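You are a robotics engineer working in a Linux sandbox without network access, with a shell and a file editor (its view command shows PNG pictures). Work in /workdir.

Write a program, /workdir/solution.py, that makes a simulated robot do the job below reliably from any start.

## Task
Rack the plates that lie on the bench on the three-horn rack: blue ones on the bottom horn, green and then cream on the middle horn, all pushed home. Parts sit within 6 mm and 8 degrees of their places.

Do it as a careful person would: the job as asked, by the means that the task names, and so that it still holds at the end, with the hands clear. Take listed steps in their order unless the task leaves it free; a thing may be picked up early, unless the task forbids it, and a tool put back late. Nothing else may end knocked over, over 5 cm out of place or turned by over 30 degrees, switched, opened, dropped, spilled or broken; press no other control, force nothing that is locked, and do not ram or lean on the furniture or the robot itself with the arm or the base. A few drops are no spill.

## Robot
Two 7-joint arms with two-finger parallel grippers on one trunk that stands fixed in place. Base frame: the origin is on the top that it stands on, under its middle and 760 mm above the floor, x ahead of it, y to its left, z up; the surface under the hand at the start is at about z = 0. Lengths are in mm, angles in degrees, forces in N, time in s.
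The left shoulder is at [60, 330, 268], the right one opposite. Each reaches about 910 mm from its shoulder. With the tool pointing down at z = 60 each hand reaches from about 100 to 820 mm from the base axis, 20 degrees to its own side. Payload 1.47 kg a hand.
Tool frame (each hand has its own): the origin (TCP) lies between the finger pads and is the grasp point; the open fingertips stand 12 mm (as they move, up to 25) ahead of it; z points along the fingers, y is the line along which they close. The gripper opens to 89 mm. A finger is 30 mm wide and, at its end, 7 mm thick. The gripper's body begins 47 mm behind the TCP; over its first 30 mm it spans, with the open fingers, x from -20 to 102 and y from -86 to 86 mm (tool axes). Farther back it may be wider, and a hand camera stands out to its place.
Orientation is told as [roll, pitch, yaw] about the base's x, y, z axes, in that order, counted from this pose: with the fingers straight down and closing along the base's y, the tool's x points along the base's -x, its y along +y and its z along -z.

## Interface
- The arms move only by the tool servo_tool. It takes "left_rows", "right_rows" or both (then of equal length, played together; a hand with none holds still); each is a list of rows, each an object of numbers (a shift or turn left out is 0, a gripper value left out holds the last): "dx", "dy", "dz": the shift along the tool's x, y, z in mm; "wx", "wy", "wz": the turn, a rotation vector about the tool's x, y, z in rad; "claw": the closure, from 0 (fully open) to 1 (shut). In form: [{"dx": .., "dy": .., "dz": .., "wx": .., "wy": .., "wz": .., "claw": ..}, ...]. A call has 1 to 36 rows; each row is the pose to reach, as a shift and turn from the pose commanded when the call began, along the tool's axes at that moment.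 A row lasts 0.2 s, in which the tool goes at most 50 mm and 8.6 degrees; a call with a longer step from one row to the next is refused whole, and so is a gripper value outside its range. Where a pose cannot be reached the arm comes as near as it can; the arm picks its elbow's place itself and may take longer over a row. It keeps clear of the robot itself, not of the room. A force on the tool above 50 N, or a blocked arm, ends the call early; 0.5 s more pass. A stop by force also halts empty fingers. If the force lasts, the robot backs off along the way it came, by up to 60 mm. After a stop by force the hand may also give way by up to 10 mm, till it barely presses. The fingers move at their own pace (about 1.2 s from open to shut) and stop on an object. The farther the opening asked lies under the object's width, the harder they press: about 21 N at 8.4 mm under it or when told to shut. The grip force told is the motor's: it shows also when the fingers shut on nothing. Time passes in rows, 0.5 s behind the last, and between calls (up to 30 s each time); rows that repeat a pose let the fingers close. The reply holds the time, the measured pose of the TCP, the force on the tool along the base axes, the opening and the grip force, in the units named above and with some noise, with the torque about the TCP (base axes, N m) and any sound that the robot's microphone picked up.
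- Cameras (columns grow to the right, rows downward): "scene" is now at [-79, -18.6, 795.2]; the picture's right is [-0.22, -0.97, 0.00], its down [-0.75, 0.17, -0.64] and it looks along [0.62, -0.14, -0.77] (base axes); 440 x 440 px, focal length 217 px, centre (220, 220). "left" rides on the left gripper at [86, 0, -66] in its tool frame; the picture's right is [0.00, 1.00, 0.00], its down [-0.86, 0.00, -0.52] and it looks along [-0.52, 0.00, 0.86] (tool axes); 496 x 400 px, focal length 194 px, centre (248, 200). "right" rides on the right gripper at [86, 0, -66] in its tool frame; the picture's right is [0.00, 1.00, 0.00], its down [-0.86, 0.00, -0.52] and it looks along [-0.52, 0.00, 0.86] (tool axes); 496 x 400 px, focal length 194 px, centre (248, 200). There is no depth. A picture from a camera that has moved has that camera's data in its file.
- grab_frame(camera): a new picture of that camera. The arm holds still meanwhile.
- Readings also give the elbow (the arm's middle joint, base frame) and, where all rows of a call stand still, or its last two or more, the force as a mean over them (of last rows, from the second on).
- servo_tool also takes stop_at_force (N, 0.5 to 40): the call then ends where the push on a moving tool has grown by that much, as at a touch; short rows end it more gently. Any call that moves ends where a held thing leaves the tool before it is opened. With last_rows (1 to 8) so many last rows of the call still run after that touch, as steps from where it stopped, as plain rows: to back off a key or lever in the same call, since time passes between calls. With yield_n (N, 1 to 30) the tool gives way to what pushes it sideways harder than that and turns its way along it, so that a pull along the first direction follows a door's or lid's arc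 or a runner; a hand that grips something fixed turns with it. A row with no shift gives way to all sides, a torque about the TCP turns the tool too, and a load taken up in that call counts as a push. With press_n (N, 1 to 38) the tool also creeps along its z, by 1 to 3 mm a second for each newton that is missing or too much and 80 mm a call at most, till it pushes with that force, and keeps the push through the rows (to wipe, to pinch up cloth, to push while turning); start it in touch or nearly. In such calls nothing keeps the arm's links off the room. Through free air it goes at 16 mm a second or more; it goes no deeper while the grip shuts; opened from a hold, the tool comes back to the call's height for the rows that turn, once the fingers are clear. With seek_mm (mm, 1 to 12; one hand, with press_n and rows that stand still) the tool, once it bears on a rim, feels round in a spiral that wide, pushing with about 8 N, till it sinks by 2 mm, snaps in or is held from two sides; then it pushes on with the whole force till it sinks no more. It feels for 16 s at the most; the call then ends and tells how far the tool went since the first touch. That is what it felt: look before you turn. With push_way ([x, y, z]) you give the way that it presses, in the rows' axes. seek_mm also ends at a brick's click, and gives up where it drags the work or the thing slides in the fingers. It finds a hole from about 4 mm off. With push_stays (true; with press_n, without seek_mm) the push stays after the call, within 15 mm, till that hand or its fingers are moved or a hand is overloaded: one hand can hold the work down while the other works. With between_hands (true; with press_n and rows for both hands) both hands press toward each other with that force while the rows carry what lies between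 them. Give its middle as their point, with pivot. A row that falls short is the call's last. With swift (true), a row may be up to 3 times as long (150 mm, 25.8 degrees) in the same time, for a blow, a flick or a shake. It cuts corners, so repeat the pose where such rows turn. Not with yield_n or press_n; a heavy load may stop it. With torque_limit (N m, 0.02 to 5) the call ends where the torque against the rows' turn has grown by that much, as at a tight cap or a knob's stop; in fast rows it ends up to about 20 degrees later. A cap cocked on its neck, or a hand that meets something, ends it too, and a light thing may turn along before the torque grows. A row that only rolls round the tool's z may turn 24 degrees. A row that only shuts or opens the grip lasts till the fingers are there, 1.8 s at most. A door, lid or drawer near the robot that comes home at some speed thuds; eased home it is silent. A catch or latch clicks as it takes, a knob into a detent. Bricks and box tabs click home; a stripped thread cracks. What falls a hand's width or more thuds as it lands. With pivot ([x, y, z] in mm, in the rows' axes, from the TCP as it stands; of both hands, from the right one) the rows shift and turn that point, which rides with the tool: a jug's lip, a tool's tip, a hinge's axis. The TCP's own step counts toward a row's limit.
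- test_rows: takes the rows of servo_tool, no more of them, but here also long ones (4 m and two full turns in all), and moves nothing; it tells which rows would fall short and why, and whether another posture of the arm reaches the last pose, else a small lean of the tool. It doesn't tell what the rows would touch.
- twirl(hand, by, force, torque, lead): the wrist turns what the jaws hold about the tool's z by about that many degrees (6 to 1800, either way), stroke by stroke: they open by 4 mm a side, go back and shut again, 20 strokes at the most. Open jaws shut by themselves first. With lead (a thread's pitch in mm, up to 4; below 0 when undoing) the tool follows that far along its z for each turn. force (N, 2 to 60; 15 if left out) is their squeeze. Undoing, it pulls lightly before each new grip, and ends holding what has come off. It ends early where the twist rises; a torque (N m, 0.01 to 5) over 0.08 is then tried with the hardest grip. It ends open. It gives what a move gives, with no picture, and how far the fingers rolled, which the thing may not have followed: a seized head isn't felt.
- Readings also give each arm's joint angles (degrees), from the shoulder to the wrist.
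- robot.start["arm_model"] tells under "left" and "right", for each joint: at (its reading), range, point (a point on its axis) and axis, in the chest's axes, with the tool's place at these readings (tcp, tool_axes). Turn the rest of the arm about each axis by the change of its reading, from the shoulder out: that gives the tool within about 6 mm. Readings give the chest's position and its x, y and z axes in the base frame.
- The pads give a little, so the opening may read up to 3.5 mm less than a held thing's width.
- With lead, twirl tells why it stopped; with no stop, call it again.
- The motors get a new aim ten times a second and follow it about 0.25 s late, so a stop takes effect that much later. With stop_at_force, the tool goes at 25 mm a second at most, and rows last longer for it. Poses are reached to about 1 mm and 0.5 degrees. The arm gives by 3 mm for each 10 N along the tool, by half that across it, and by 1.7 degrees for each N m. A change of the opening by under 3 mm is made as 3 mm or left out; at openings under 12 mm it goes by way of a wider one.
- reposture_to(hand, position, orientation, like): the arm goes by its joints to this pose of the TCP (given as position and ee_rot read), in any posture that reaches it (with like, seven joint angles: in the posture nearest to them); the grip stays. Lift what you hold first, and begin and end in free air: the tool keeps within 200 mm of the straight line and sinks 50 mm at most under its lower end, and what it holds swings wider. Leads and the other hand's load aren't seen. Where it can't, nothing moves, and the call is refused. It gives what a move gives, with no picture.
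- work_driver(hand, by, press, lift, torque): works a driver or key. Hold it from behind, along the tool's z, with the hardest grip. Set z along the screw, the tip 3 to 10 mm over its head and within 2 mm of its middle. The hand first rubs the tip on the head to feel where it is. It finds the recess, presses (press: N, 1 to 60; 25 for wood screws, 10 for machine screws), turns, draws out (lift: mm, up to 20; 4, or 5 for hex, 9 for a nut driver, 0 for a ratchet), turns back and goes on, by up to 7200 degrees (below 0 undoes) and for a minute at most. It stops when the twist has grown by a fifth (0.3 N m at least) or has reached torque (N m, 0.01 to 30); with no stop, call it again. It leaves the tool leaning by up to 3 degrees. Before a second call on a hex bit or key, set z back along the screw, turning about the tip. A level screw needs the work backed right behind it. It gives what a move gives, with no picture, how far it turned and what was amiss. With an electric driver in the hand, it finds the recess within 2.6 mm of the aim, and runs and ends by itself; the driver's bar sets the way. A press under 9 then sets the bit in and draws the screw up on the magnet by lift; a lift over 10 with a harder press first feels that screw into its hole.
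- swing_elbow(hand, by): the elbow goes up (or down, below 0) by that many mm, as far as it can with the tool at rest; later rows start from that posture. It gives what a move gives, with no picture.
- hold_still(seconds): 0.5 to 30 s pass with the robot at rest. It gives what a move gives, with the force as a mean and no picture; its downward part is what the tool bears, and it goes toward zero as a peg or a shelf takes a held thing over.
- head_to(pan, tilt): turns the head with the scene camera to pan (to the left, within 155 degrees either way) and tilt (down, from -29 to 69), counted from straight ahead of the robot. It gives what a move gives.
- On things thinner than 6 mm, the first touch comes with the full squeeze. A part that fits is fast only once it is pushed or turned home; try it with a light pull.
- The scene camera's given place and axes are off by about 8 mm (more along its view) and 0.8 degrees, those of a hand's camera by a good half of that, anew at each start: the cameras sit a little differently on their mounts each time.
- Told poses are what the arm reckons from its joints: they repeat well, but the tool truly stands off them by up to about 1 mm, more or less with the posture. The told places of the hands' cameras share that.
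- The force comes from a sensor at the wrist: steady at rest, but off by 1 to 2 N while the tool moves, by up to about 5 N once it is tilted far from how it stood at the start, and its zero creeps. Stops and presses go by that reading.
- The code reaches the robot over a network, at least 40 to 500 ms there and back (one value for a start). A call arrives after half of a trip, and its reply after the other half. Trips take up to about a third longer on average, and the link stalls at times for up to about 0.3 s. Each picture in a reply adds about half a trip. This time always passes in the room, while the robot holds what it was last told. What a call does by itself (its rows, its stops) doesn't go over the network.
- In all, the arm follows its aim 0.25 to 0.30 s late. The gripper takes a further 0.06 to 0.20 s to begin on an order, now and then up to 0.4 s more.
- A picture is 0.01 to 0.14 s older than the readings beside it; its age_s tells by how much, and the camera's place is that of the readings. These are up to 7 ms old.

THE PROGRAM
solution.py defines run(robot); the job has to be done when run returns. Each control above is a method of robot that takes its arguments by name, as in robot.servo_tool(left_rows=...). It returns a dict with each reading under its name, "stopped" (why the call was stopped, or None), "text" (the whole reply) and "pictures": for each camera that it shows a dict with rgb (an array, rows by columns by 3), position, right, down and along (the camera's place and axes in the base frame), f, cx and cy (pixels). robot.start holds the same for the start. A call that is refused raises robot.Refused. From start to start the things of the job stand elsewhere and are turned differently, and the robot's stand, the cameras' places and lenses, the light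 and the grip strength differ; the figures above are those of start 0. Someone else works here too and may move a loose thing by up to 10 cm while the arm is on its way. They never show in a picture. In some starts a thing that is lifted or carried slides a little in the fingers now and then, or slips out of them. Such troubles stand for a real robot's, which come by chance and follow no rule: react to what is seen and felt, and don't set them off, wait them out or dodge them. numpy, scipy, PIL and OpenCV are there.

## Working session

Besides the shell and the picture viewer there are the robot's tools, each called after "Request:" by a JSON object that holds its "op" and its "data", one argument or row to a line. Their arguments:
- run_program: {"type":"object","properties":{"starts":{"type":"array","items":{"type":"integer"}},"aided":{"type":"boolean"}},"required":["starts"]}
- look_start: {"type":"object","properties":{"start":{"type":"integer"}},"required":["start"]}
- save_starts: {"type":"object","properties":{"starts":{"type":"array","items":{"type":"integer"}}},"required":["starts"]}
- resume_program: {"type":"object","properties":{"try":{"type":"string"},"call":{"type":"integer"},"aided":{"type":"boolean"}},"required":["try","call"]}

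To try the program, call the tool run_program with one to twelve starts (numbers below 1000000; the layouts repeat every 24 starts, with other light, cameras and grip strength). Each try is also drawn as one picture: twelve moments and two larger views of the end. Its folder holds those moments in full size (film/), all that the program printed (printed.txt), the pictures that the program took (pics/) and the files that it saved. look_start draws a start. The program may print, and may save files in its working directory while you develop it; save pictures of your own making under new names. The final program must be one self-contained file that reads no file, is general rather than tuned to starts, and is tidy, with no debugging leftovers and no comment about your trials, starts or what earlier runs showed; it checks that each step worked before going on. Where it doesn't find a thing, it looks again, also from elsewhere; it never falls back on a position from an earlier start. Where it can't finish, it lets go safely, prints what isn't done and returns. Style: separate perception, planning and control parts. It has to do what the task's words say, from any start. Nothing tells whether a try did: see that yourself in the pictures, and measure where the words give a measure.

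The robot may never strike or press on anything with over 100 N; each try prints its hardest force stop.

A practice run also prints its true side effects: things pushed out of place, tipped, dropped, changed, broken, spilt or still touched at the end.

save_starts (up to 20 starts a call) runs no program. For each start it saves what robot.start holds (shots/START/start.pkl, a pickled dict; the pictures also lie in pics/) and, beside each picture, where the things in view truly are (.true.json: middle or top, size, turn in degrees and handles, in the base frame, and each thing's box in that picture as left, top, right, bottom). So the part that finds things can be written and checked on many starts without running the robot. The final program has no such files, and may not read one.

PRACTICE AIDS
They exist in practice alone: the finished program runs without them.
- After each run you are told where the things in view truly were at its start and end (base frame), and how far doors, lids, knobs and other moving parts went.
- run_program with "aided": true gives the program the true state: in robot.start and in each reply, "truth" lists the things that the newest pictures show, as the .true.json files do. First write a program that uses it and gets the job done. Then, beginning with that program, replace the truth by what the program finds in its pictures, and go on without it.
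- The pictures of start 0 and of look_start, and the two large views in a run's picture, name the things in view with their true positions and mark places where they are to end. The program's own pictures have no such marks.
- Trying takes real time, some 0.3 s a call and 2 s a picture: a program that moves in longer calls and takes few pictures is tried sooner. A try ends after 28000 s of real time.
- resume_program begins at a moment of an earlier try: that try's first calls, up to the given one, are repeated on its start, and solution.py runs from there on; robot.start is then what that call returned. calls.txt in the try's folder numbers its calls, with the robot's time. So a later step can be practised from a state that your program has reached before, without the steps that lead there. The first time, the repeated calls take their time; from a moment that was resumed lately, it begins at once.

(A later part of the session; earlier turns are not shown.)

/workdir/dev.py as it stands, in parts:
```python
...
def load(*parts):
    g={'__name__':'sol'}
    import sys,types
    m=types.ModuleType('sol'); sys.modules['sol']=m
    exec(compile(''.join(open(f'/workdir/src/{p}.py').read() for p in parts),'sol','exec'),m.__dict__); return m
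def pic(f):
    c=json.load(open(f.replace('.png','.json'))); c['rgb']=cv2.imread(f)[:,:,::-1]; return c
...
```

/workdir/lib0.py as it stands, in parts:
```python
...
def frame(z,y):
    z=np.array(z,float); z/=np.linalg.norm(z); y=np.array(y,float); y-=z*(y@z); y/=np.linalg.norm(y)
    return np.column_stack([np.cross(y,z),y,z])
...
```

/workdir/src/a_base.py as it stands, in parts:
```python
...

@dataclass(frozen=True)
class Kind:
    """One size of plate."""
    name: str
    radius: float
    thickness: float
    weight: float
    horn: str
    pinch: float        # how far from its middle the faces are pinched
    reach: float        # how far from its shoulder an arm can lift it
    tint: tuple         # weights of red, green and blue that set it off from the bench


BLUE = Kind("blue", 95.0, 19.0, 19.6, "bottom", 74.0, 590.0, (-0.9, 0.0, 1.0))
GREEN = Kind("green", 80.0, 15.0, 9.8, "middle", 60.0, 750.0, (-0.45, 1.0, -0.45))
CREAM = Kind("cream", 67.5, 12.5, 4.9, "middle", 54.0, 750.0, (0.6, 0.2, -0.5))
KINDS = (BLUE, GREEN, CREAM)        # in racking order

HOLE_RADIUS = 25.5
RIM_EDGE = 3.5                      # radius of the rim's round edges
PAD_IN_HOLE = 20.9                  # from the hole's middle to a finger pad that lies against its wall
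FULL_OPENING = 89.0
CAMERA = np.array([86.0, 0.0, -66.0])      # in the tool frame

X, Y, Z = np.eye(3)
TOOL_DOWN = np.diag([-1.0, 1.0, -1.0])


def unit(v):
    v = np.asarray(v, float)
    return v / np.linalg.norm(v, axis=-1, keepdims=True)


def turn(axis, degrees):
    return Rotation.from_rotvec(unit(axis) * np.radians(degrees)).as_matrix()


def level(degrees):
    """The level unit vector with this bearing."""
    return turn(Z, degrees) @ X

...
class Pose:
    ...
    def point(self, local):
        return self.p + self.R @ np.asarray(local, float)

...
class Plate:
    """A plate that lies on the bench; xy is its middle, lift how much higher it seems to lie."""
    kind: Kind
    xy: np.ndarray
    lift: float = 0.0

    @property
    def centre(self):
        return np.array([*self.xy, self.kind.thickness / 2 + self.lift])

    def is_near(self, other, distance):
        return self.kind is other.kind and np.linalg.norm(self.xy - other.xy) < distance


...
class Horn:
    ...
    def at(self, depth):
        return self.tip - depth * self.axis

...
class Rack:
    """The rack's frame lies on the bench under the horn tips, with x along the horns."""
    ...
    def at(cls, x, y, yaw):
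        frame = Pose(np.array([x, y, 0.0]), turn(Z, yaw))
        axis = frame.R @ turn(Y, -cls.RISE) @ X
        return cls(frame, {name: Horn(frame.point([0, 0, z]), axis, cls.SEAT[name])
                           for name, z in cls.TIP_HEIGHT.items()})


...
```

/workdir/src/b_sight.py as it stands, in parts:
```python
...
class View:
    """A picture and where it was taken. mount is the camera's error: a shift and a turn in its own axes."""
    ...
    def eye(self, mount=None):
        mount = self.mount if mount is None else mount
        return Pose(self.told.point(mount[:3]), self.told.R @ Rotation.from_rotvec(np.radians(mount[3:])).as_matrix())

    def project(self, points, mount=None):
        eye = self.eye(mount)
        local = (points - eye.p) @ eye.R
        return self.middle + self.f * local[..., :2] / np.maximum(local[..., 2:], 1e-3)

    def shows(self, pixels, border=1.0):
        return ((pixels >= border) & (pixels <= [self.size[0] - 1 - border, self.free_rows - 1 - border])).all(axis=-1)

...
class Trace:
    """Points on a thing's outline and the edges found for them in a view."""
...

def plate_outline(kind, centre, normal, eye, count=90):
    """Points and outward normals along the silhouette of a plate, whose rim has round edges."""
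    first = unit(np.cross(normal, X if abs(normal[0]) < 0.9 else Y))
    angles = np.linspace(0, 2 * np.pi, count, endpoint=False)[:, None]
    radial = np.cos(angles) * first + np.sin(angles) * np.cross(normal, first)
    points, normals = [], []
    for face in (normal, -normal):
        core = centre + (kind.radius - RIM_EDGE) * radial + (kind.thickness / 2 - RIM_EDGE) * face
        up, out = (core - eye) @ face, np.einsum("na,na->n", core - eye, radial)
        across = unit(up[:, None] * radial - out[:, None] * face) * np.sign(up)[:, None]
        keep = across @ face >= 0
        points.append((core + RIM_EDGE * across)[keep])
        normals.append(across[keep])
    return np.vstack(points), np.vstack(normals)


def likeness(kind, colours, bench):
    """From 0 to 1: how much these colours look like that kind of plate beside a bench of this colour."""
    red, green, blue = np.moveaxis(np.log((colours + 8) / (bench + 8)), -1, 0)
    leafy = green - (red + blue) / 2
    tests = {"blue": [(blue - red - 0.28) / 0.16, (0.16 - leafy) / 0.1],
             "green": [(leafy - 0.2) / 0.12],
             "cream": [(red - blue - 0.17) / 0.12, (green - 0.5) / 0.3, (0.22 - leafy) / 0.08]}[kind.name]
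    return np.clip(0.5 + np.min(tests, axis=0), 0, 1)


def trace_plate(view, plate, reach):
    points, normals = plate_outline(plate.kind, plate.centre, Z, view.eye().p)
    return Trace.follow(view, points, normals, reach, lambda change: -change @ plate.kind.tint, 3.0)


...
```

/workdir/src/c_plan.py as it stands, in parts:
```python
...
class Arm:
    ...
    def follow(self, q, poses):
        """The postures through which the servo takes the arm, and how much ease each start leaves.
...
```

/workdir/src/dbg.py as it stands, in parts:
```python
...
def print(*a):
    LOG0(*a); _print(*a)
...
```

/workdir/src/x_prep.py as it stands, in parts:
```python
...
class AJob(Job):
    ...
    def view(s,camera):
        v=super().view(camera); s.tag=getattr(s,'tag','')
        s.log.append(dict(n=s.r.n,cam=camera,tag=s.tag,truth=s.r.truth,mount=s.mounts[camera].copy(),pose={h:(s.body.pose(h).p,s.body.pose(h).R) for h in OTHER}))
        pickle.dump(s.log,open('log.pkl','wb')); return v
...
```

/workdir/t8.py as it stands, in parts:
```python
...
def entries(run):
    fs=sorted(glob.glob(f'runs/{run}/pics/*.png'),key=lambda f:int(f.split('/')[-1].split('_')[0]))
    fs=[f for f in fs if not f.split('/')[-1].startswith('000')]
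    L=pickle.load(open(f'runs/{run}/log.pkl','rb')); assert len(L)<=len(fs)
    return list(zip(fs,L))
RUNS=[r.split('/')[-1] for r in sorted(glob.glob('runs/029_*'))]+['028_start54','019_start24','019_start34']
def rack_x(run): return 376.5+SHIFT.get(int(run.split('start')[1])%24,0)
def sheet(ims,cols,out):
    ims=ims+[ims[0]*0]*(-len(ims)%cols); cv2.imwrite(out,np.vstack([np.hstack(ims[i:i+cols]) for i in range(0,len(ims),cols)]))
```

```bash
cd /workdir; cat src/e_job.py; cat src/x_ajob.py src/x_aided.py src/x_prep.py src/dbg.py; cat build.sh buildx.sh; cat t8.py dev.py
```

```text
# ======================================================================================
# Control: the job
# ======================================================================================


class Job:
    """Racks the plates one by one, and keeps what is known about the scene."""

    def __init__(self, robot):
        self.body = Body(robot)
        self.mounts = {camera: np.zeros(6) for camera in ("left", "right", "scene")}
        self.rack = None
        self.plates = []
        self.racked = {kind: 0 for kind in KINDS}

    # ---- looking

    def view(self, camera):
        return View(self.body.picture(camera), self.mounts[camera], on_hand=camera != "scene")

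    def set_rack(self, rack, spare=0.0):
        self.rack, self.body.room = rack, Room()
        self.body.room.add_rack(rack, spare)

    def park(self, hand):
        now = self.body.pose(hand)
        if np.linalg.norm(now.p - LOOKOUT[hand].p) > 10 or now.angle_to(LOOKOUT[hand]) > 5:
            self.body.approach(hand, [[LOOKOUT[hand]]])

    def views_from(self, hand, poses):
        views = []
        for pose in poses:
            self.body.approach(hand, [[pose]])
            self.body.rest()
            views.append(self.view(hand))
        return views

    def prepare(self):
        self.find_rack()
        for hand in OTHER:
            self.park(hand)
        for hand in OTHER:
            views = self.views_from(hand, CALIBRATION_POSES[hand] + [LOOKOUT[hand]])
            for leeway in (25.0, 3.0):
                self.mounts[hand][:] = calibrate(views, leeway)
        self.measure_rack()

    def survey(self):
        for hand in OTHER:
            self.park(hand)
        self.plates = []
        for hand in OTHER:
            self.plates += [plate for plate in find_plates(self.view(hand))
                            if not any(plate.is_near(known, 40) for known in self.plates)]

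    def offset_of(self, plate, hand):
        """Looks from close by how far the plate lies from where it was thought to be."""
        same = [seen for seen in find_plates(self.view(hand)) if seen.is_near(plate, 20)]
        if not same:
            raise Setback(f"the {plate.kind.name} plate is not where it was")
        return same[0].centre - plate.centre

    # ---- the steps for one plate

    def check_grip(self, hand, width, what):
        if not -4.5 < self.body.opening(hand) - width < 3.0:
            raise Setback(f"the {hand} hand does not hold the plate {what}")

    def carry(self, hand, way, speed, width):
        arrived = self.body.glide(hand, way, speed)
        self.check_grip(hand, width, "any more")
        if not arrived:
            raise Setback(f"the {hand} hand was stopped on its way")

    def take_by_ring(self, hand, plate, grip):
        """From over the plate: looks where just it lies, grips its ring and returns that offset."""
        body = self.body
        body.grip(hand, ring_opening(plate.kind))
        offset = self.offset_of(plate, hand)
        body.glide(hand, [grip.moved(offset + 32 * Z)])
        if body.feel(hand, [grip.moved(offset)], 5, 15):
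            raise Setback("a finger came down on something")
        body.grip(hand, 0)
        self.check_grip(hand, ring_width(plate.kind), "by its ring")
        return offset

    def check_reach(self, hand, plate):
        if np.linalg.norm(plate.xy - self.body.arms[hand].shoulder[:2]) > plate.kind.reach:
            raise OutOfReach("the plate is too far to be lifted")

    def drag(self, hand, plate, others):
        """Draws the plate a little way by its hole."""
        body = self.body
        body.grip(hand, 0)
        _, hook, drawn, free = body.approach(hand, [
            dragging_way(plate, others, body.room, body.arms[hand].shoulder, self.rack, lean, flip)
            for lean in (5, 15, 25, 35) for flip in (1, -1)])
        offset = self.offset_of(plate, hand)
        body.glide(hand, [hook.moved(offset + 32 * Z)])
        if body.feel(hand, [hook.moved(offset)], 5, 15):
            raise Setback("the fingers missed the hole")
        body.feel(hand, [drawn.moved(offset)], plate.kind.weight + 15, 15)
        body.glide(hand, [body.pose(hand).moved(free.p - drawn.p)], 80)
        body.grip(hand, FULL_OPENING)

    def ferry(self, hand, plate, others):
        """Carries the plate to where the left hand can lift it."""
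        body, kind = self.body, plate.kind
        self.check_reach(hand, plate)
        track = ferrying_track(plate, others, body.room, np.array([arm.shoulder for arm in body.arms.values()]))
        _, _, grip, lifted, *carried, down, up = body.approach(hand, [
            ferrying_way(kind, track, bearing, flip, body.arms[hand].shoulder, self.rack)
            for bearing in free_bearings(plate, others, body.room) for flip in (1, -1)])
        offset = self.take_by_ring(hand, plate, grip)
        self.carry(hand, [lifted.moved(offset)], 80, ring_width(kind))
        self.carry(hand, carried, 150, ring_width(kind))
        body.feel(hand, [down], kind.weight + 6, 20)
        body.grip(hand, ring_opening(kind))
        body.glide(hand, [body.pose(hand).moved(up.p - down.p)], 100)

    def bring_nearer(self, plate, others):
        hand = min(OTHER, key=lambda name: np.linalg.norm(self.body.arms[name].shoulder[:2] - plate.xy))
        try:
            self.ferry(hand, plate, others)
        except OutOfReach:
            self.drag(hand, plate, others)

    def present(self, plate, others):
        """The left hand lifts the plate and stands it upright; returns its way back."""
        body, width = self.body, ring_width(plate.kind)
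        self.check_reach("left", plate)
        _, grip, lifted, flat, upright, away = body.approach("left", [
            lifting_way(plate, bearing, flip) for bearing in free_bearings(plate, others, body.room) for flip in (1, -1)])
        offset = self.take_by_ring("left", plate, grip)
        self.carry("left", [lifted.moved(offset)], 80, width)
        self.carry("left", [flat], 150, width)
        self.carry("left", [upright], 120, width)
        return away

    def take_over(self, kind, way, away):
        """The right hand pinches the presented plate and the left lets go."""
        body = self.body
        body.grip("right", 50)
        body.approach("right", [way], hand_margin=-10)
        self.check_grip("left", ring_width(kind), "any more")
        body.glide("right", [way[1].back(80)])
        if body.feel("right", [way[1]], 6):
            raise Setback("the right hand met the plate")
        body.grip("right", 0)
        self.check_grip("right", kind.thickness, "by its faces")
        body.grip("left", ring_opening(kind) + 4)
        body.glide("left", [away], 70)

    def thread(self, kind, horn):
        """Threads the pinched plate on the horn."""
        body = self.body
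        R = pinch(kind, horn.tip, horn.axis).R
        for attempt in range(4):
            held = self.plate_in_hand(kind)
            body.glide("right", [Pose(horn.at(-kind.thickness / 2 - 12) - R @ held, R)], 50)
            held = self.plate_in_hand(kind)
            body.glide("right", [Pose(horn.at(-kind.thickness / 2 - 6) - R @ held, R)], 30)
            if not body.feel("right", [Pose(horn.at(threading_depth(horn)) - R @ held, R)], 8, 12):
                return
            self.check_grip("right", kind.thickness, "any more")
            body.glide("right", [Pose(horn.at(-STANDOFF) - R @ held, R)], 50)
        raise Setback("the plate does not go on the horn")

    def push_home(self, kind, horn):
        """Pushes the plate along the horn, at the last in small steps.

        The first plate on a horn goes on until it bears, which tells where the others belong."""
        body = self.body
        body.grip("right", PUSH_OPENING)
        body.room.add_cylinder(horn.at(15), horn.at(horn.seat), kind.radius)
        before, astride, home = body.approach("right", [pushing_way(kind, horn)], hand_margin=-np.inf)
        body.glide("right", [before])
        body.rest()
        idle, goal = body.force("right"), horn.seat - kind.thickness
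        play, slack = (0.3 + 0.45 * horn.count, 1.5) if horn.count else (-8.0, 14.0)
        body.feel("right", [astride], 10)
        loads = []
        for _ in range(50):
            depth = (horn.tip - body.pose("right").point(PUSH_POINT)) @ horn.axis
            short = goal - play - depth
            loads.append((body.force("right") - idle) @ horn.axis)
            if short < 0 or loads[-1] > (0.7 * kind.weight + 8 if short < slack else 38):
                break
            if short > slack + 12 and loads[-1] < 20:
                body.glide("right", [pushing(kind, horn, goal - play - slack - 2)], 40)
            else:
                slackness = 0.25 * max(0.0, 0.5 * kind.weight - loads[-1])
                body.nudge("right", -min(2.0, max(0.4, 0.6 * short) + slackness) * horn.axis)
        self.note_push(kind, horn, (round(goal-depth,2), np.array(loads)))
        body.glide("right", [astride, before], 120)
        if max(loads) < 0.25 * kind.weight:
            raise Setback("the plate is not on the horn")
        horn.seat = goal if horn.count else depth
        horn.count += 1

    def rack_plate(self, plate):
        body, kind, horn = self.body, plate.kind, self.rack.horns[plate.kind.horn]
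        others = [other for other in self.plates if other is not plate]
        try:
            away = self.present(plate, others)
        except OutOfReach:
            self.bring_nearer(plate, others)
            return
        way = hanging_way(kind, horn)
        self.take_over(kind, way, away)
        self.carry("right", way[2:5], 130, kind.thickness)
        self.thread(kind, horn)
        body.grip("right", kind.thickness + 16)
        free = body.pose("right").back(80)
        body.glide("right", [free, free.moved(70 * horn.axis)], 100)
        self.push_home(kind, horn)
        self.racked[kind] += 1
        self.set_rack(self.rack)

    def work(self):
        self.prepare()
        shoulder = self.body.arms["left"].shoulder
        while True:
            self.survey()
            if not self.plates:
                return
            self.rack_plate(min(self.plates, key=lambda plate: (KINDS.index(plate.kind),
                                                                np.linalg.norm(plate.xy - shoulder[:2]))))


import pickle
class AJob(Job):
    def __init__(s,robot):
        super().__init__(robot); s.r=robot; s.log=[]
    def view(s,camera):
        v=super().view(camera); s.tag=getattr(s,'tag','')
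        s.log.append(dict(n=s.r.n,cam=camera,tag=s.tag,truth=s.r.truth,mount=s.mounts[camera].copy(),pose={h:(s.body.pose(h).p,s.body.pose(h).R) for h in OTHER}))
        pickle.dump(s.log,open('log.pkl','wb')); return v
    def find_rack(s):
        T=s.r.truth; rx=np.mean([t['centre'][0] for t in T if t['name'].startswith('two')]); rx=376+50*round((rx-466)/50)
        s.tag='head'
        for pan,tilt in((-60,55),(-60,25)): s.body.turn_head(pan,tilt); s.view('scene')
        Y_=[t['centre'][0] for t in s.r.truth if t['name'].startswith('five')]
        if Y_: rx=Y_[0]+143
        s.set_rack(Rack.at(rx,-600,0),10); s.tag='cal'
    def measure_rack(s):
        print('@@ mounts',s.mounts['left'].round(2).tolist(),s.mounts['right'].round(2).tolist())
        s.tag='head2'; s.view('scene'); s.tag='rack'
        s.views_from('right',rack_sightings(s.rack))
        s.set_rack(s.rack); s.tag='work'
    def true_plate(s,p): return min((t for t in s.r.truth if 'plate' in t['name']),key=lambda t:np.linalg.norm(np.array(t['centre'])-p))
    def offset_of(s,plate,hand):
        o=super().offset_of(plate,hand); t=s.true_plate(plate.centre); print('@@ hover',hand,plate.kind.name,plate.xy,'offset',o[:2],'err',(plate.centre+o-t['centre'])[:2]); return o
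    def plate_in_hand(s,kind):
        s.tag='band '+kind.name; s.body.rest(); s.view('right'); s.tag='work'; P=s.body.pose('right'); t=s.true_plate(P.p); held=(np.array(t['centre'])-P.p)@P.R
        n=pinch(kind,np.zeros(3),X); print('@@ held',kind.name,held,'slip',(held-(-n.p)@n.R)@n.R.T,'tilt',t['tilt'],'yaw',t['yaw']); return held
    def note_push(s,kind,horn,short):
        s.tag='push'; s.view('right'); s.tag='work'; t=s.true_plate(horn.at(horn.seat-kind.thickness)); print('@@ push',kind.name,'short',short,t['centre'],t['tilt'],t['yaw'],'F',s.body.force('right'))
import pickle
class AJob(Job):
    def __init__(s,robot):
        super().__init__(robot); s.r=robot; s.log=[]
    def view(s,camera):
        v=super().view(camera); s.tag=getattr(s,'tag','')
        s.log.append(dict(n=s.r.n,cam=camera,tag=s.tag,truth=s.r.truth,mount=s.mounts[camera].copy(),pose={h:(s.body.pose(h).p,s.body.pose(h).R) for h in OTHER}))
        pickle.dump(s.log,open('log.pkl','wb')); return v
    def find_rack(s):
        T=s.r.truth; rx=np.mean([t['centre'][0] for t in T if t['name'].startswith('two')]); rx=376+50*round((rx-466)/50)
        s.tag='head'
        for pan,tilt in((-60,55),(-60,25)): s.body.turn_head(pan,tilt); s.view('scene')
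        Y_=[t['centre'][0] for t in s.r.truth if t['name'].startswith('five')]
        if Y_: rx=Y_[0]+143
        s.set_rack(Rack.at(rx,-600,0),10); s.tag='cal'
    def measure_rack(s):
        print('@@ mounts',s.mounts['left'].round(2).tolist(),s.mounts['right'].round(2).tolist())
        s.tag='head2'; s.view('scene'); s.tag='rack'
        s.views_from('right',rack_sightings(s.rack))
        s.set_rack(s.rack); s.tag='work'
    def true_plate(s,p): return min((t for t in s.r.truth if 'plate' in t['name']),key=lambda t:np.linalg.norm(np.array(t['centre'])-p))
    def offset_of(s,plate,hand):
        o=super().offset_of(plate,hand); t=s.true_plate(plate.centre); print('@@ hover',hand,plate.kind.name,plate.xy,'offset',o[:2],'err',(plate.centre+o-t['centre'])[:2]); return o
    def plate_in_hand(s,kind):
        s.tag='band '+kind.name; s.body.rest(); s.view('right'); s.tag='work'; P=s.body.pose('right'); t=s.true_plate(P.p); held=(np.array(t['centre'])-P.p)@P.R
        n=pinch(kind,np.zeros(3),X); print('@@ held',kind.name,held,'slip',(held-(-n.p)@n.R)@n.R.T,'tilt',t['tilt'],'yaw',t['yaw']); return held
    def note_push(s,kind,horn,short):
        s.tag='push'; s.view('right'); s.tag='work'; t=s.true_plate(horn.at(horn.seat-kind.thickness)); print('@@ push',kind.name,'short',short,t['centre'],t['tilt'],t['yaw'],'F',s.body.force('right'))
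def run(robot):
    job=AJob(Spy(robot))
    try: job.work()
    except Setback as e: print('@@ SETBACK',e)
    for i in range(12): print('.')
import pickle
class AJob(Job):
    def __init__(s,robot):
        super().__init__(robot); s.r=robot; s.log=[]
    def view(s,camera):
        v=super().view(camera); s.tag=getattr(s,'tag','')
        s.log.append(dict(n=s.r.n,cam=camera,tag=s.tag,truth=s.r.truth,mount=s.mounts[camera].copy(),pose={h:(s.body.pose(h).p,s.body.pose(h).R) for h in OTHER}))
        pickle.dump(s.log,open('log.pkl','wb')); return v
    def find_rack(s):
        T=s.r.truth; rx=np.mean([t['centre'][0] for t in T if t['name'].startswith('two')]); rx=376+50*round((rx-466)/50)
        s.tag='head'
        for pan,tilt in((-60,55),(-60,25)): s.body.turn_head(pan,tilt); s.view('scene')
        Y_=[t['centre'][0] for t in s.r.truth if t['name'].startswith('five')]
        if Y_: rx=Y_[0]+143
        s.set_rack(Rack.at(rx,-600,0),10); s.tag='cal'
    def measure_rack(s):
        print('@@ mounts',s.mounts['left'].round(2).tolist(),s.mounts['right'].round(2).tolist())
        s.tag='head2'; s.view('scene'); s.tag='rack'
        s.views_from('right',rack_sightings(s.rack))
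        s.set_rack(s.rack); s.tag='work'
    def true_plate(s,p): return min((t for t in s.r.truth if 'plate' in t['name']),key=lambda t:np.linalg.norm(np.array(t['centre'])-p))
    def offset_of(s,plate,hand):
        o=super().offset_of(plate,hand); t=s.true_plate(plate.centre); print('@@ hover',hand,plate.kind.name,plate.xy,'offset',o[:2],'err',(plate.centre+o-t['centre'])[:2]); return o
    def plate_in_hand(s,kind):
        s.tag='band '+kind.name; s.body.rest(); s.view('right'); s.tag='work'; P=s.body.pose('right'); t=s.true_plate(P.p); held=(np.array(t['centre'])-P.p)@P.R
        n=pinch(kind,np.zeros(3),X); print('@@ held',kind.name,held,'slip',(held-(-n.p)@n.R)@n.R.T,'tilt',t['tilt'],'yaw',t['yaw']); return held
    def note_push(s,kind,horn,short):
        s.tag='push'; s.view('right'); s.tag='work'; t=s.true_plate(horn.at(horn.seat-kind.thickness)); print('@@ push',kind.name,'short',short,t['centre'],t['tilt'],t['yaw'],'F',s.body.force('right'))
def run(robot):
    global print
    print=LOG0
    job=AJob(Spy(robot))
    try: job.prepare(); job.park('right')
    except Setback as e: _print('@@ SETBACK',e)
    job.body.turn_head(150,-25); job.body.picture('scene')
np.set_printoptions(precision=1,suppress=True,linewidth=220)
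_F=open('calls.log','w')
def LOG(*a): LOG0(*a)
_print=print
def print(*a):
    LOG0(*a); _print(*a)
def LOG0(*a): _print(*a,file=_F,flush=True)
class Spy:
    """development only: logs each call"""
    def __init__(s,robot,quiet=False):
        s.r=robot; s.start=robot.start; s.Refused=robot.Refused; s.n=0; s.truth=robot.start.get('truth'); s.quiet=quiet
    def __getattr__(s,name):
        f=getattr(s.r,name)
        def call(**kw):
            try: r=f(**kw)
            except s.Refused as e:
                LOG('  REFUSED',name,e); raise
            s.n+=1
            if r.get('truth'): s.truth=r['truth']
            hs=[h for h in('left','right') if kw.get('hand')==h or h+'_rows' in kw] or (['left','right'] if name=='hold_still' else [])
            opt={k:v for k,v in kw.items() if k in('stop_at_force','press_n','yield_n','camera')}
            if name=='hold_still': hs=['right']
            if not hs: LOG(f'  #{s.n} {name} {opt}')
            for k in hs:
                LOG(f"  #{s.n} {name[:5]}{len(kw.get(k+'_rows',[])) or ''} {k[0]} t{r['time_s']} p{r[k+'_position']} e{np.round(r[k+'_ee_rot'],1).tolist()} F{r[k+'_contact_force']} T{r[k+'_torque']} g{r[k+'_finger_gap']}/{r[k+'_grip_force']} q{np.round(r[k+'_joint angles']).astype(int).tolist()} {opt or ''} {'STOP '+r['stopped'][11:75] if r['stopped'] else ''}".replace(', ',','))
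            extra=[l for l in r['text'].split('\n') if 'joints allow' not in l and l!='taken' and 'changed by as much as was asked' not in l and not l.startswith(('left_','right_','chest','head','time_s','truth'))]
            if extra: LOG('     !',extra)
            return r
        return call
    def near(s,p):
        x=min(s.truth,key=lambda x:np.linalg.norm(np.array(x['centre'])-p)); LOG('   truth',x['name'][:8],x['centre'],'tilt',x['tilt'],'yaw',x['yaw']); return x
cd /workdir; cat src/a_base.py src/b_sight.py src/c_plan.py src/c_ways.py src/d_body.py src/e_job.py src/dbg.py src/$1.py > solution.py
cd /workdir; cat src/a_base.py src/b_sight.py src/c_plan.py src/c_ways.py src/d_body.py src/e_job.py src/dbg.py src/$1.py > solution.py
cat >> solution.py <<'F'
_run=run
def run(robot):
    if 'arm_model' not in robot.start: robot.start['arm_model']=MODEL0
    _run(robot)
F
cat src/model0.py >> solution.py
from dev import *
import sys
def entries(run):
    fs=sorted(glob.glob(f'runs/{run}/pics/*.png'),key=lambda f:int(f.split('/')[-1].split('_')[0]))
    fs=[f for f in fs if not f.split('/')[-1].startswith('000')]
    L=pickle.load(open(f'runs/{run}/log.pkl','rb')); assert len(L)<=len(fs)
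    return list(zip(fs,L))
RUNS=[r.split('/')[-1] for r in sorted(glob.glob('runs/029_*'))]+['028_start54','019_start24','019_start34']
def rack_x(run): return 376.5+SHIFT.get(int(run.split('start')[1])%24,0)
def sheet(ims,cols,out):
    ims=ims+[ims[0]*0]*(-len(ims)%cols); cv2.imwrite(out,np.vstack([np.hstack(ims[i:i+cols]) for i in range(0,len(ims),cols)]))
import json,glob,pickle,time,cv2,numpy as np
np.set_printoptions(precision=2,suppress=True,linewidth=200)
def load(*parts):
    g={'__name__':'sol'}
    import sys,types
    m=types.ModuleType('sol'); sys.modules['sol']=m
    exec(compile(''.join(open(f'/workdir/src/{p}.py').read() for p in parts),'sol','exec'),m.__dict__); return m
def pic(f):
    c=json.load(open(f.replace('.png','.json'))); c['rgb']=cv2.imread(f)[:,:,::-1]; return c
NAME={'two':'blue','one-k':'green','half':'cream'}
def truth(s):
    T={}
    for c in ('left','right','scene'):
        for t in json.load(open(f'/workdir/shots/{s%24}/pics/000_{c}.true.json'))['things']:
            for k,n in NAME.items():
                if t['name'].startswith(k): T[tuple(t['centre'])]=n
    return [(n,np.array(c[:2])) for c,n in T.items()]
SHIFT={5:-50,8:-50,16:-50,10:50}
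```

```bash
cd /workdir; cat > t12.py <<'E'
from t8 import *
r='029_start50'
ims=[]
for f,l in entries(r):
    print(f,l['cam'],l['tag'])
    if l['tag']=='rack': ims.append(cv2.imread(f))
sheet(ims,3,'pics/rack50.png')
ims=[cv2.resize(cv2.imread(f),None,fx=1.2,fy=1.2) for f,l in entries(r) if l['tag'].startswith('head')]
sheet(ims,3,'pics/head50.png')
E
python3 t12.py
```

```text
runs/029_start50/pics/002_scene.png scene head
runs/029_start50/pics/004_scene.png scene head
runs/029_start50/pics/016_left.png left cal
runs/029_start50/pics/021_left.png left cal
runs/029_start50/pics/026_left.png left cal
runs/029_start50/pics/029_left.png left cal
runs/029_start50/pics/035_left.png left cal
runs/029_start50/pics/040_right.png right cal
runs/029_start50/pics/045_right.png right cal
runs/029_start50/pics/050_right.png right cal
runs/029_start50/pics/055_right.png right cal
runs/029_start50/pics/063_right.png right cal
runs/029_start50/pics/064_scene.png scene head2
runs/029_start50/pics/070_right.png right rack
runs/029_start50/pics/074_right.png right rack
runs/029_start50/pics/078_right.png right rack
runs/029_start50/pics/081_right.png right rack
runs/029_start50/pics/085_right.png right rack
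runs/029_start50/pics/088_right.png right rack
```

View /workdir/pics/rack50.png

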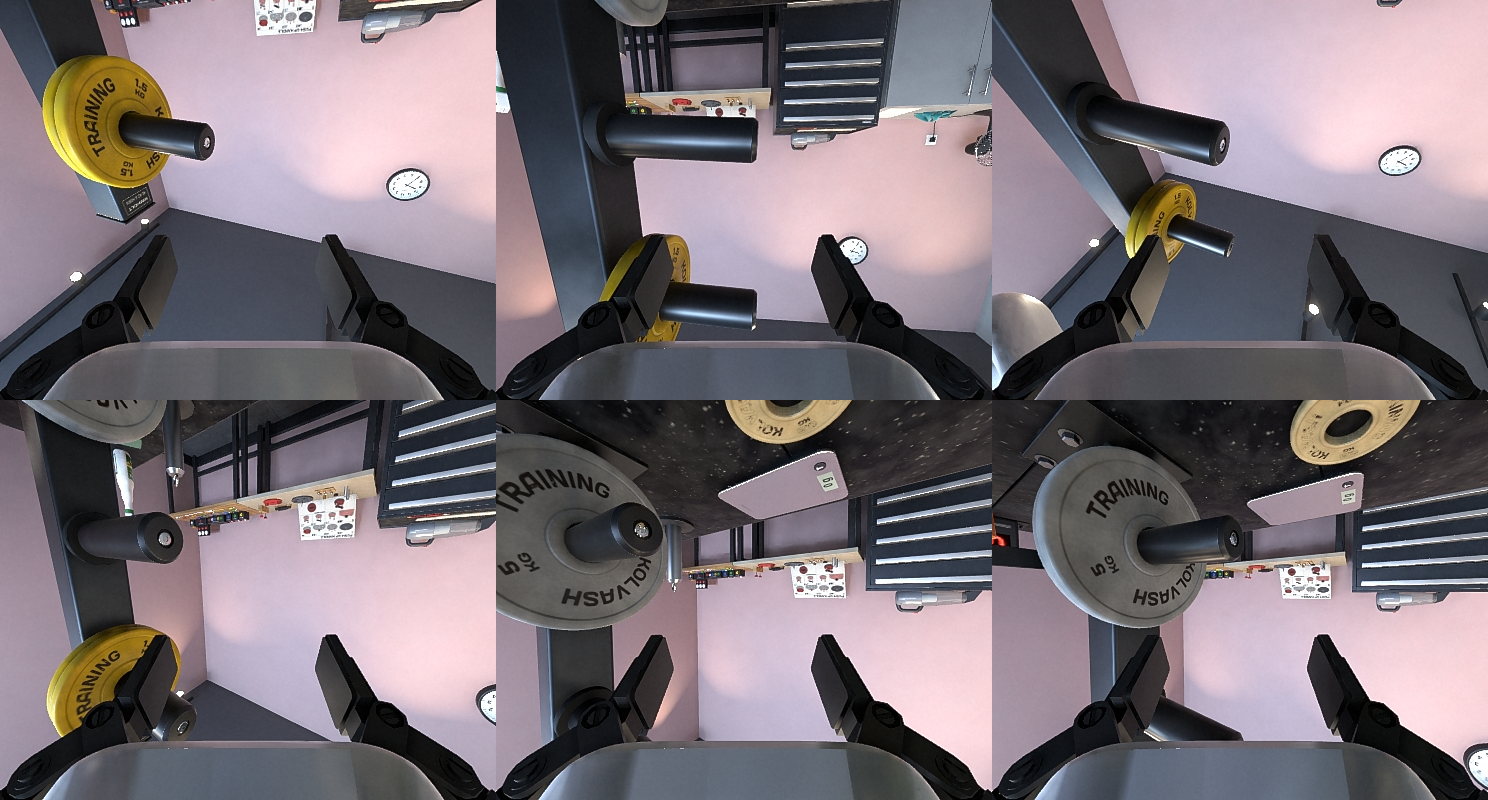

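View /workdir/pics/head50.png

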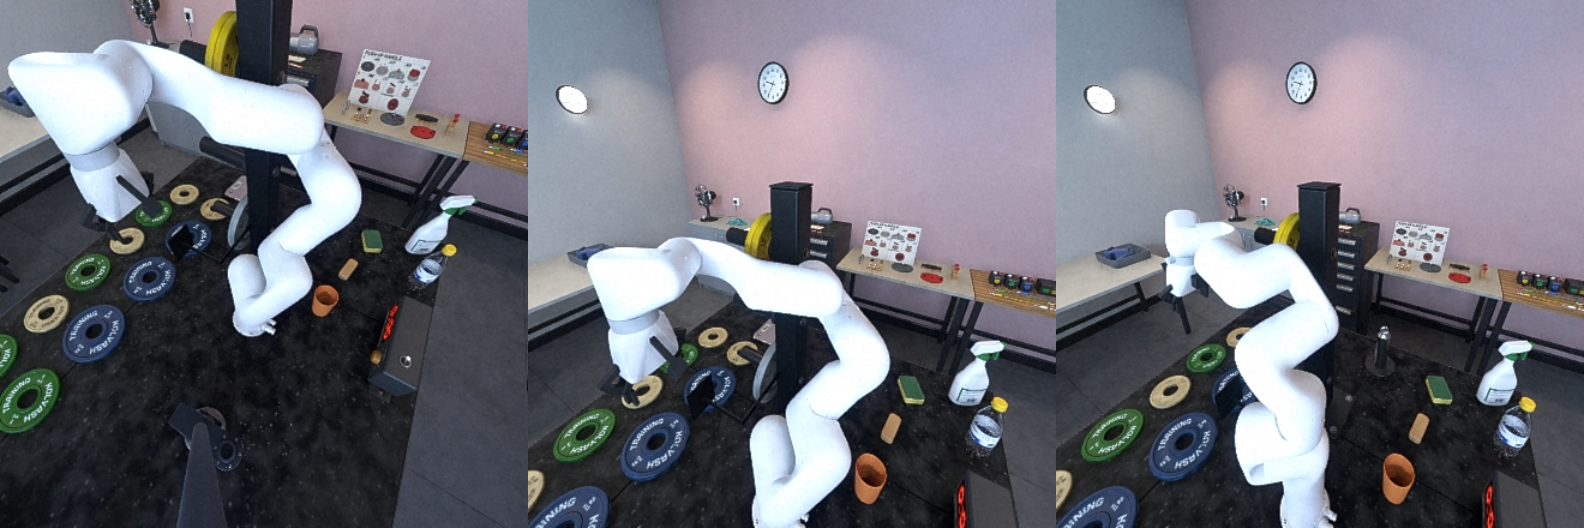

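```bash
cd /workdir; cat > t12.py <<'E'
from t8 import *
r='028_start54'
E=[(f,l) for f,l in entries(r) if l['tag'].startswith('band')]
print(len(E))
ims=[cv2.imread(E[i][0]) for i in (0,1,5,7,13,21)]
sheet(ims,3,'pics/band54.png')
E
python3 t12.py
```

```text
22
```

View /workdir/pics/band54.png

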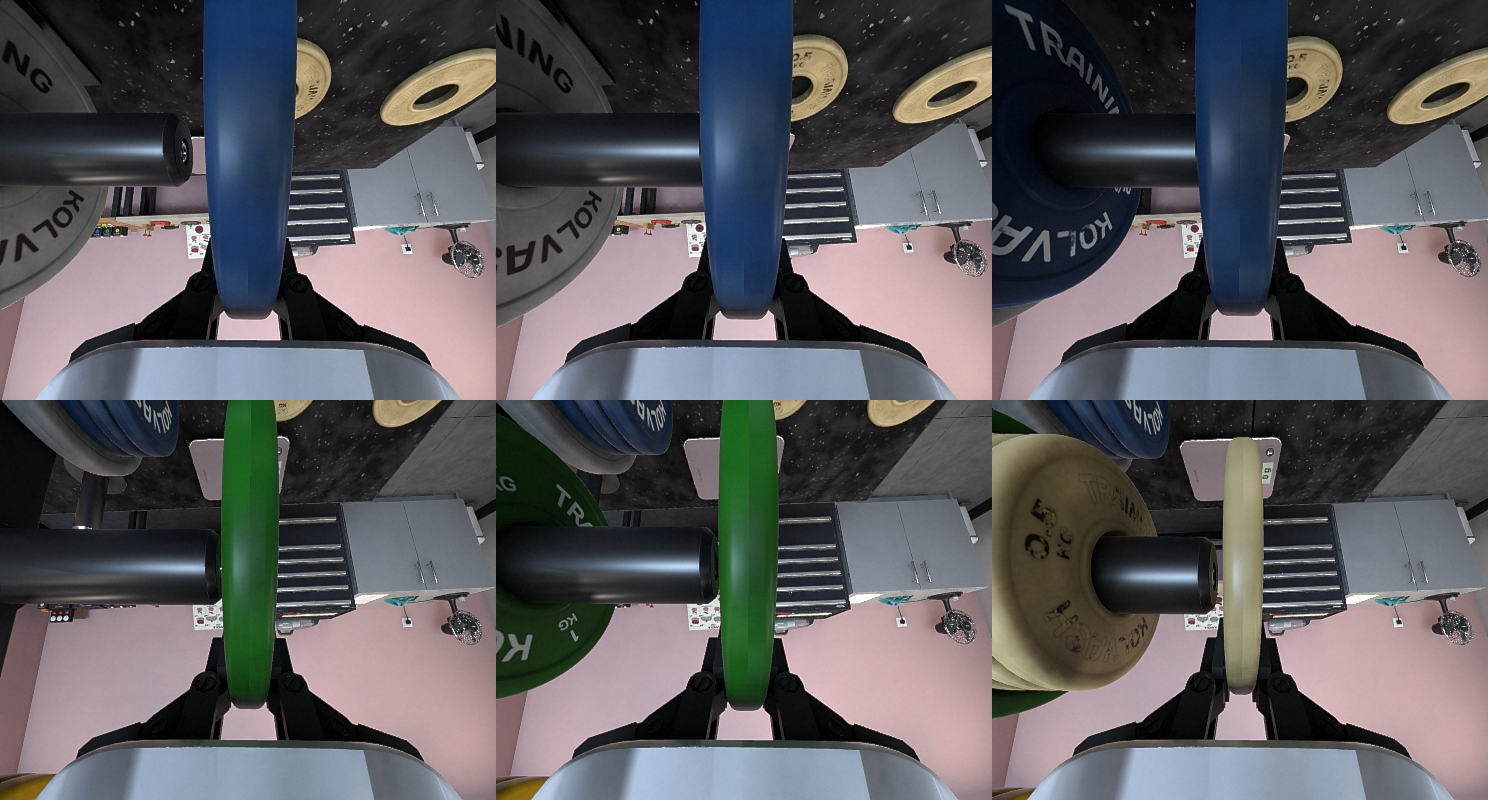

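```bash
cd /workdir; cp -r src src_v1; python3 - <<'E'
import re
a=open('src/a_base.py').read()
a=a.replace('''@dataclass
class Plate:''','''@dataclass(frozen=True)
class Disc:
    """A cylinder with round edges: a plate, a stack of plates or a horn."""
    centre: np.ndarray
    axis: np.ndarray
    radius: float
    length: float
    edge: float = RIM_EDGE

    def distance(self, points):
        along = (points - self.centre) @ self.axis
        across = np.linalg.norm(points - self.centre - along[..., None] * self.axis, axis=-1) - self.radius
        along = np.abs(along) - self.length / 2
        return np.hypot(np.maximum(along, 0), np.maximum(across, 0)) + np.minimum(np.maximum(along, across), 0)

    def outline(self, eye, count=90):
        """Points and outward normals along its silhouette, as seen from there."""
        offset = eye - self.centre
        toward = unit(offset - (offset @ self.axis) * self.axis + 1e-6 * np.cross(self.axis, [1, 2, 3]))
        beside = np.cross(self.axis, toward)
        inner, half = self.radius - self.edge, self.length / 2 - self.edge
        angles = np.linspace(0, 2 * np.pi, count, endpoint=False)[:, None]
        radial = np.cos(angles) * toward + np.sin(angles) * beside
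        points, normals = [], []
        for face in (self.axis, -self.axis):
            core = self.centre + inner * radial + half * face
            up, out = (core - eye) @ face, np.einsum("na,na->n", core - eye, radial)
            spread = np.arccos(-self.edge / np.hypot(up, out))
            for slope in (np.arctan2(up, out) + spread, np.arctan2(up, out) - spread):
                keep = (np.cos(slope) >= 0) & (np.sin(slope) >= 0)
                normals.append((np.cos(slope)[:, None] * radial + np.sin(slope)[:, None] * face)[keep])
                points.append(core[keep] + self.edge * normals[-1])
        if offset @ toward > self.radius:
            cosine = self.radius / (offset @ toward)
            along = np.linspace(-half, half, int(count * half / (np.pi * self.radius)) + 2)[:, None]
            for side in (1, -1):
                normal = cosine * toward + side * np.sqrt(1 - cosine ** 2) * beside
                normals.append(np.tile(normal, (len(along), 1)))
                points.append(self.centre + self.radius * normal + along * self.axis)
        return np.vstack(points), np.vstack(normals)


@dataclass(frozen=True)
class Box:
    frame: Pose
    low: np.ndarray
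    high: np.ndarray

    def distance(self, points):
        local = (points - self.frame.p) @ self.frame.R
        out = np.maximum(self.low - local, local - self.high)
        return np.linalg.norm(np.maximum(out, 0), axis=-1) + np.minimum(out.max(axis=-1), 0)


@dataclass
class Plate:''')
a=a.replace('''    def is_near(self, other, distance):''','''    @property
    def disc(self):
        return Disc(self.centre, Z, self.kind.radius, self.kind.thickness)

    def is_near(self, other, distance):''')
a=a.replace('''    @property
    def left(self):''','''    def disc(self, start, end, radius):
        """What fills the horn between these depths."""
        return Disc(self.at((start + end) / 2), self.axis, radius, end - start)

    @property
    def left(self):''')
open('src/a_base.py','w').write(a)
b=open('src/b_sight.py').read()
i=b.index('def plate_outline'); j=b.index('def likeness')
b=b[:i]+b[j:]
b=b.replace("points, normals = plate_outline(plate.kind, plate.centre, Z, view.eye().p)","points, normals = plate.disc.outline(view.eye().p)")
open('src/b_sight.py','w').write(b)
E
cat > t13.py <<'E'
from t8 import *
m=load('a_base','b_sight')
r=sys.argv[1]
rack=m.Rack.at(rack_x(r),-600,0)
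top,mid,bot=(rack.horns[k] for k in('top','middle','bottom'))
discs=[top.disc(120,156,87.5),bot.disc(130,156,115)]+[h.disc(0,160,24) for h in(top,mid,bot)]
ims=[]
for f,l in entries(r):
    if l['tag'] not in('rack',): continue
    v=m.View(pic(f),l['mount'])
    im=cv2.resize(cv2.imread(f),None,fx=3,fy=3,interpolation=cv2.INTER_CUBIC)
    im=(255*(im/255.)**.6).astype(np.uint8)
    for d in discs:
        p,n=d.outline(v.eye().p,40)
        for u in v.project(p): cv2.circle(im,tuple(np.round(((u+.5)*3-.5)*8).clip(-1e5,1e5).astype(int)),10,(0,0,255),-1,cv2.LINE_AA,3)
    for x in(-248,-172):
        for y in(-38,38):
            p=np.array([rack.frame.point([x,y,z]) for z in np.arange(15,776,20)])
            for u in v.project(p): cv2.circle(im,tuple(np.round(((u+.5)*3-.5)*8).clip(-1e5,1e5).astype(int)),10,(0,255,0),-1,cv2.LINE_AA,3)
    ims.append(im[100:750,60:860])
sheet([ims[i] for i in(0,1,2,5)],2,'pics/ov.png')
E
python3 t13.py 029_start50
```

```text
(no output)
```

View /workdir/pics/ov.png

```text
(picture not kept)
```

```bash
cd /workdir; cat > t14.py <<'E'
from t8 import *
from scipy.optimize import least_squares
m=load('a_base','b_sight')
def post_outline(rack,v,eye,zs):
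    x0,x1,w,top=v
    cs=np.array([rack.frame.point([x,y,0]) for x in(x0,x1) for y in(-w,w)])
    c=cs.mean(0); d=m.unit((c-eye)*[1,1,0]); s=np.cross(m.Z,d)
    a=((cs-eye)@s)/((cs-eye)@d)
    P=[];N=[]
    for k,sg in((a.argmax(),1),(a.argmin(),-1)):
        for z in zs: P.append(cs[k]+z*m.Z); N.append(sg*s)
    return np.array(P),np.array(N)
D=[]
for r in RUNS[:12]:
    rack=m.Rack.at(rack_x(r),-600,0)
    for f,l in entries(r):
        if l['tag']=='rack': D.append((rack,m.View(pic(f),l['mount'])))
        if l['tag']=='head2': D.append((rack,m.View(pic(f),l['mount'],False)))
v=np.array([-234,-174,33,770.])
zs=np.r_[np.arange(280,340,10),np.arange(450,500,10),np.arange(700,760,5)]
for reach in(6,4,3,2):
    T=[]
    for rack,view in D:
        P,N=post_outline(rack,v,view.eye().p,zs)
        px=view.project(P); ok=view.shows(px,5)
        if not ok.any(): continue
        t=m.Trace.follow(view,P,N,reach,lambda c:c.mean(-1),12)
        idx=[int(np.argmin(np.linalg.norm(P-p,axis=1))) for p in t.points]
        T.append((rack,view,t,idx))
    def res(u):
        return np.concatenate([np.einsum('na,na->n',t.edges-view.project(post_outline(rack,np.r_[u,770],view.eye().p,zs)[0][idx]),t.outward) for rack,view,t,idx in T if len(idx)])
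    s=least_squares(res,v[:3],loss='cauchy',f_scale=.5); v[:3]=s.x; print(v,np.median(abs(s.fun)),len(s.fun))
ims=[]
for r in RUNS[:6]:
    rack=m.Rack.at(rack_x(r),-600,0)
    for f,l in [e for e in entries(r) if e[1]['tag']=='head'][1:]+[e for e in entries(r) if e[1]['tag']=='rack'][:1]:
        view=m.View(pic(f),l['mount'])
        im=cv2.resize(cv2.imread(f),None,fx=4,fy=4,interpolation=cv2.INTER_CUBIC)
        P=np.array([rack.frame.point([x,y,z]) for x in v[:2] for y in(-v[2],v[2]) for z in (700,720,740,760,770)])
        U=view.project(P)
        for u in U: cv2.circle(im,tuple(np.round(((u+.5)*4-.5)*8).astype(int)),12,(0,255,0),-1,cv2.LINE_AA,3)
        c=(U.mean(0)*4).astype(int); ims.append(im[c[1]-170:c[1]+170,c[0]-200:c[0]+200])
sheet(ims,4,'pics/ov.png')
E
python3 t14.py
```

```text
[-239.72 -170.91   37.08  770.  ] 0.4481190831150567 901
[-240.65 -170.63   36.89  770.  ] 0.47138917140019704 941
[-240.78 -170.6    36.85  770.  ] 0.4211563650274045 890
[-240.65 -170.63   36.89  770.  ] 0.3917452147282935 862
```

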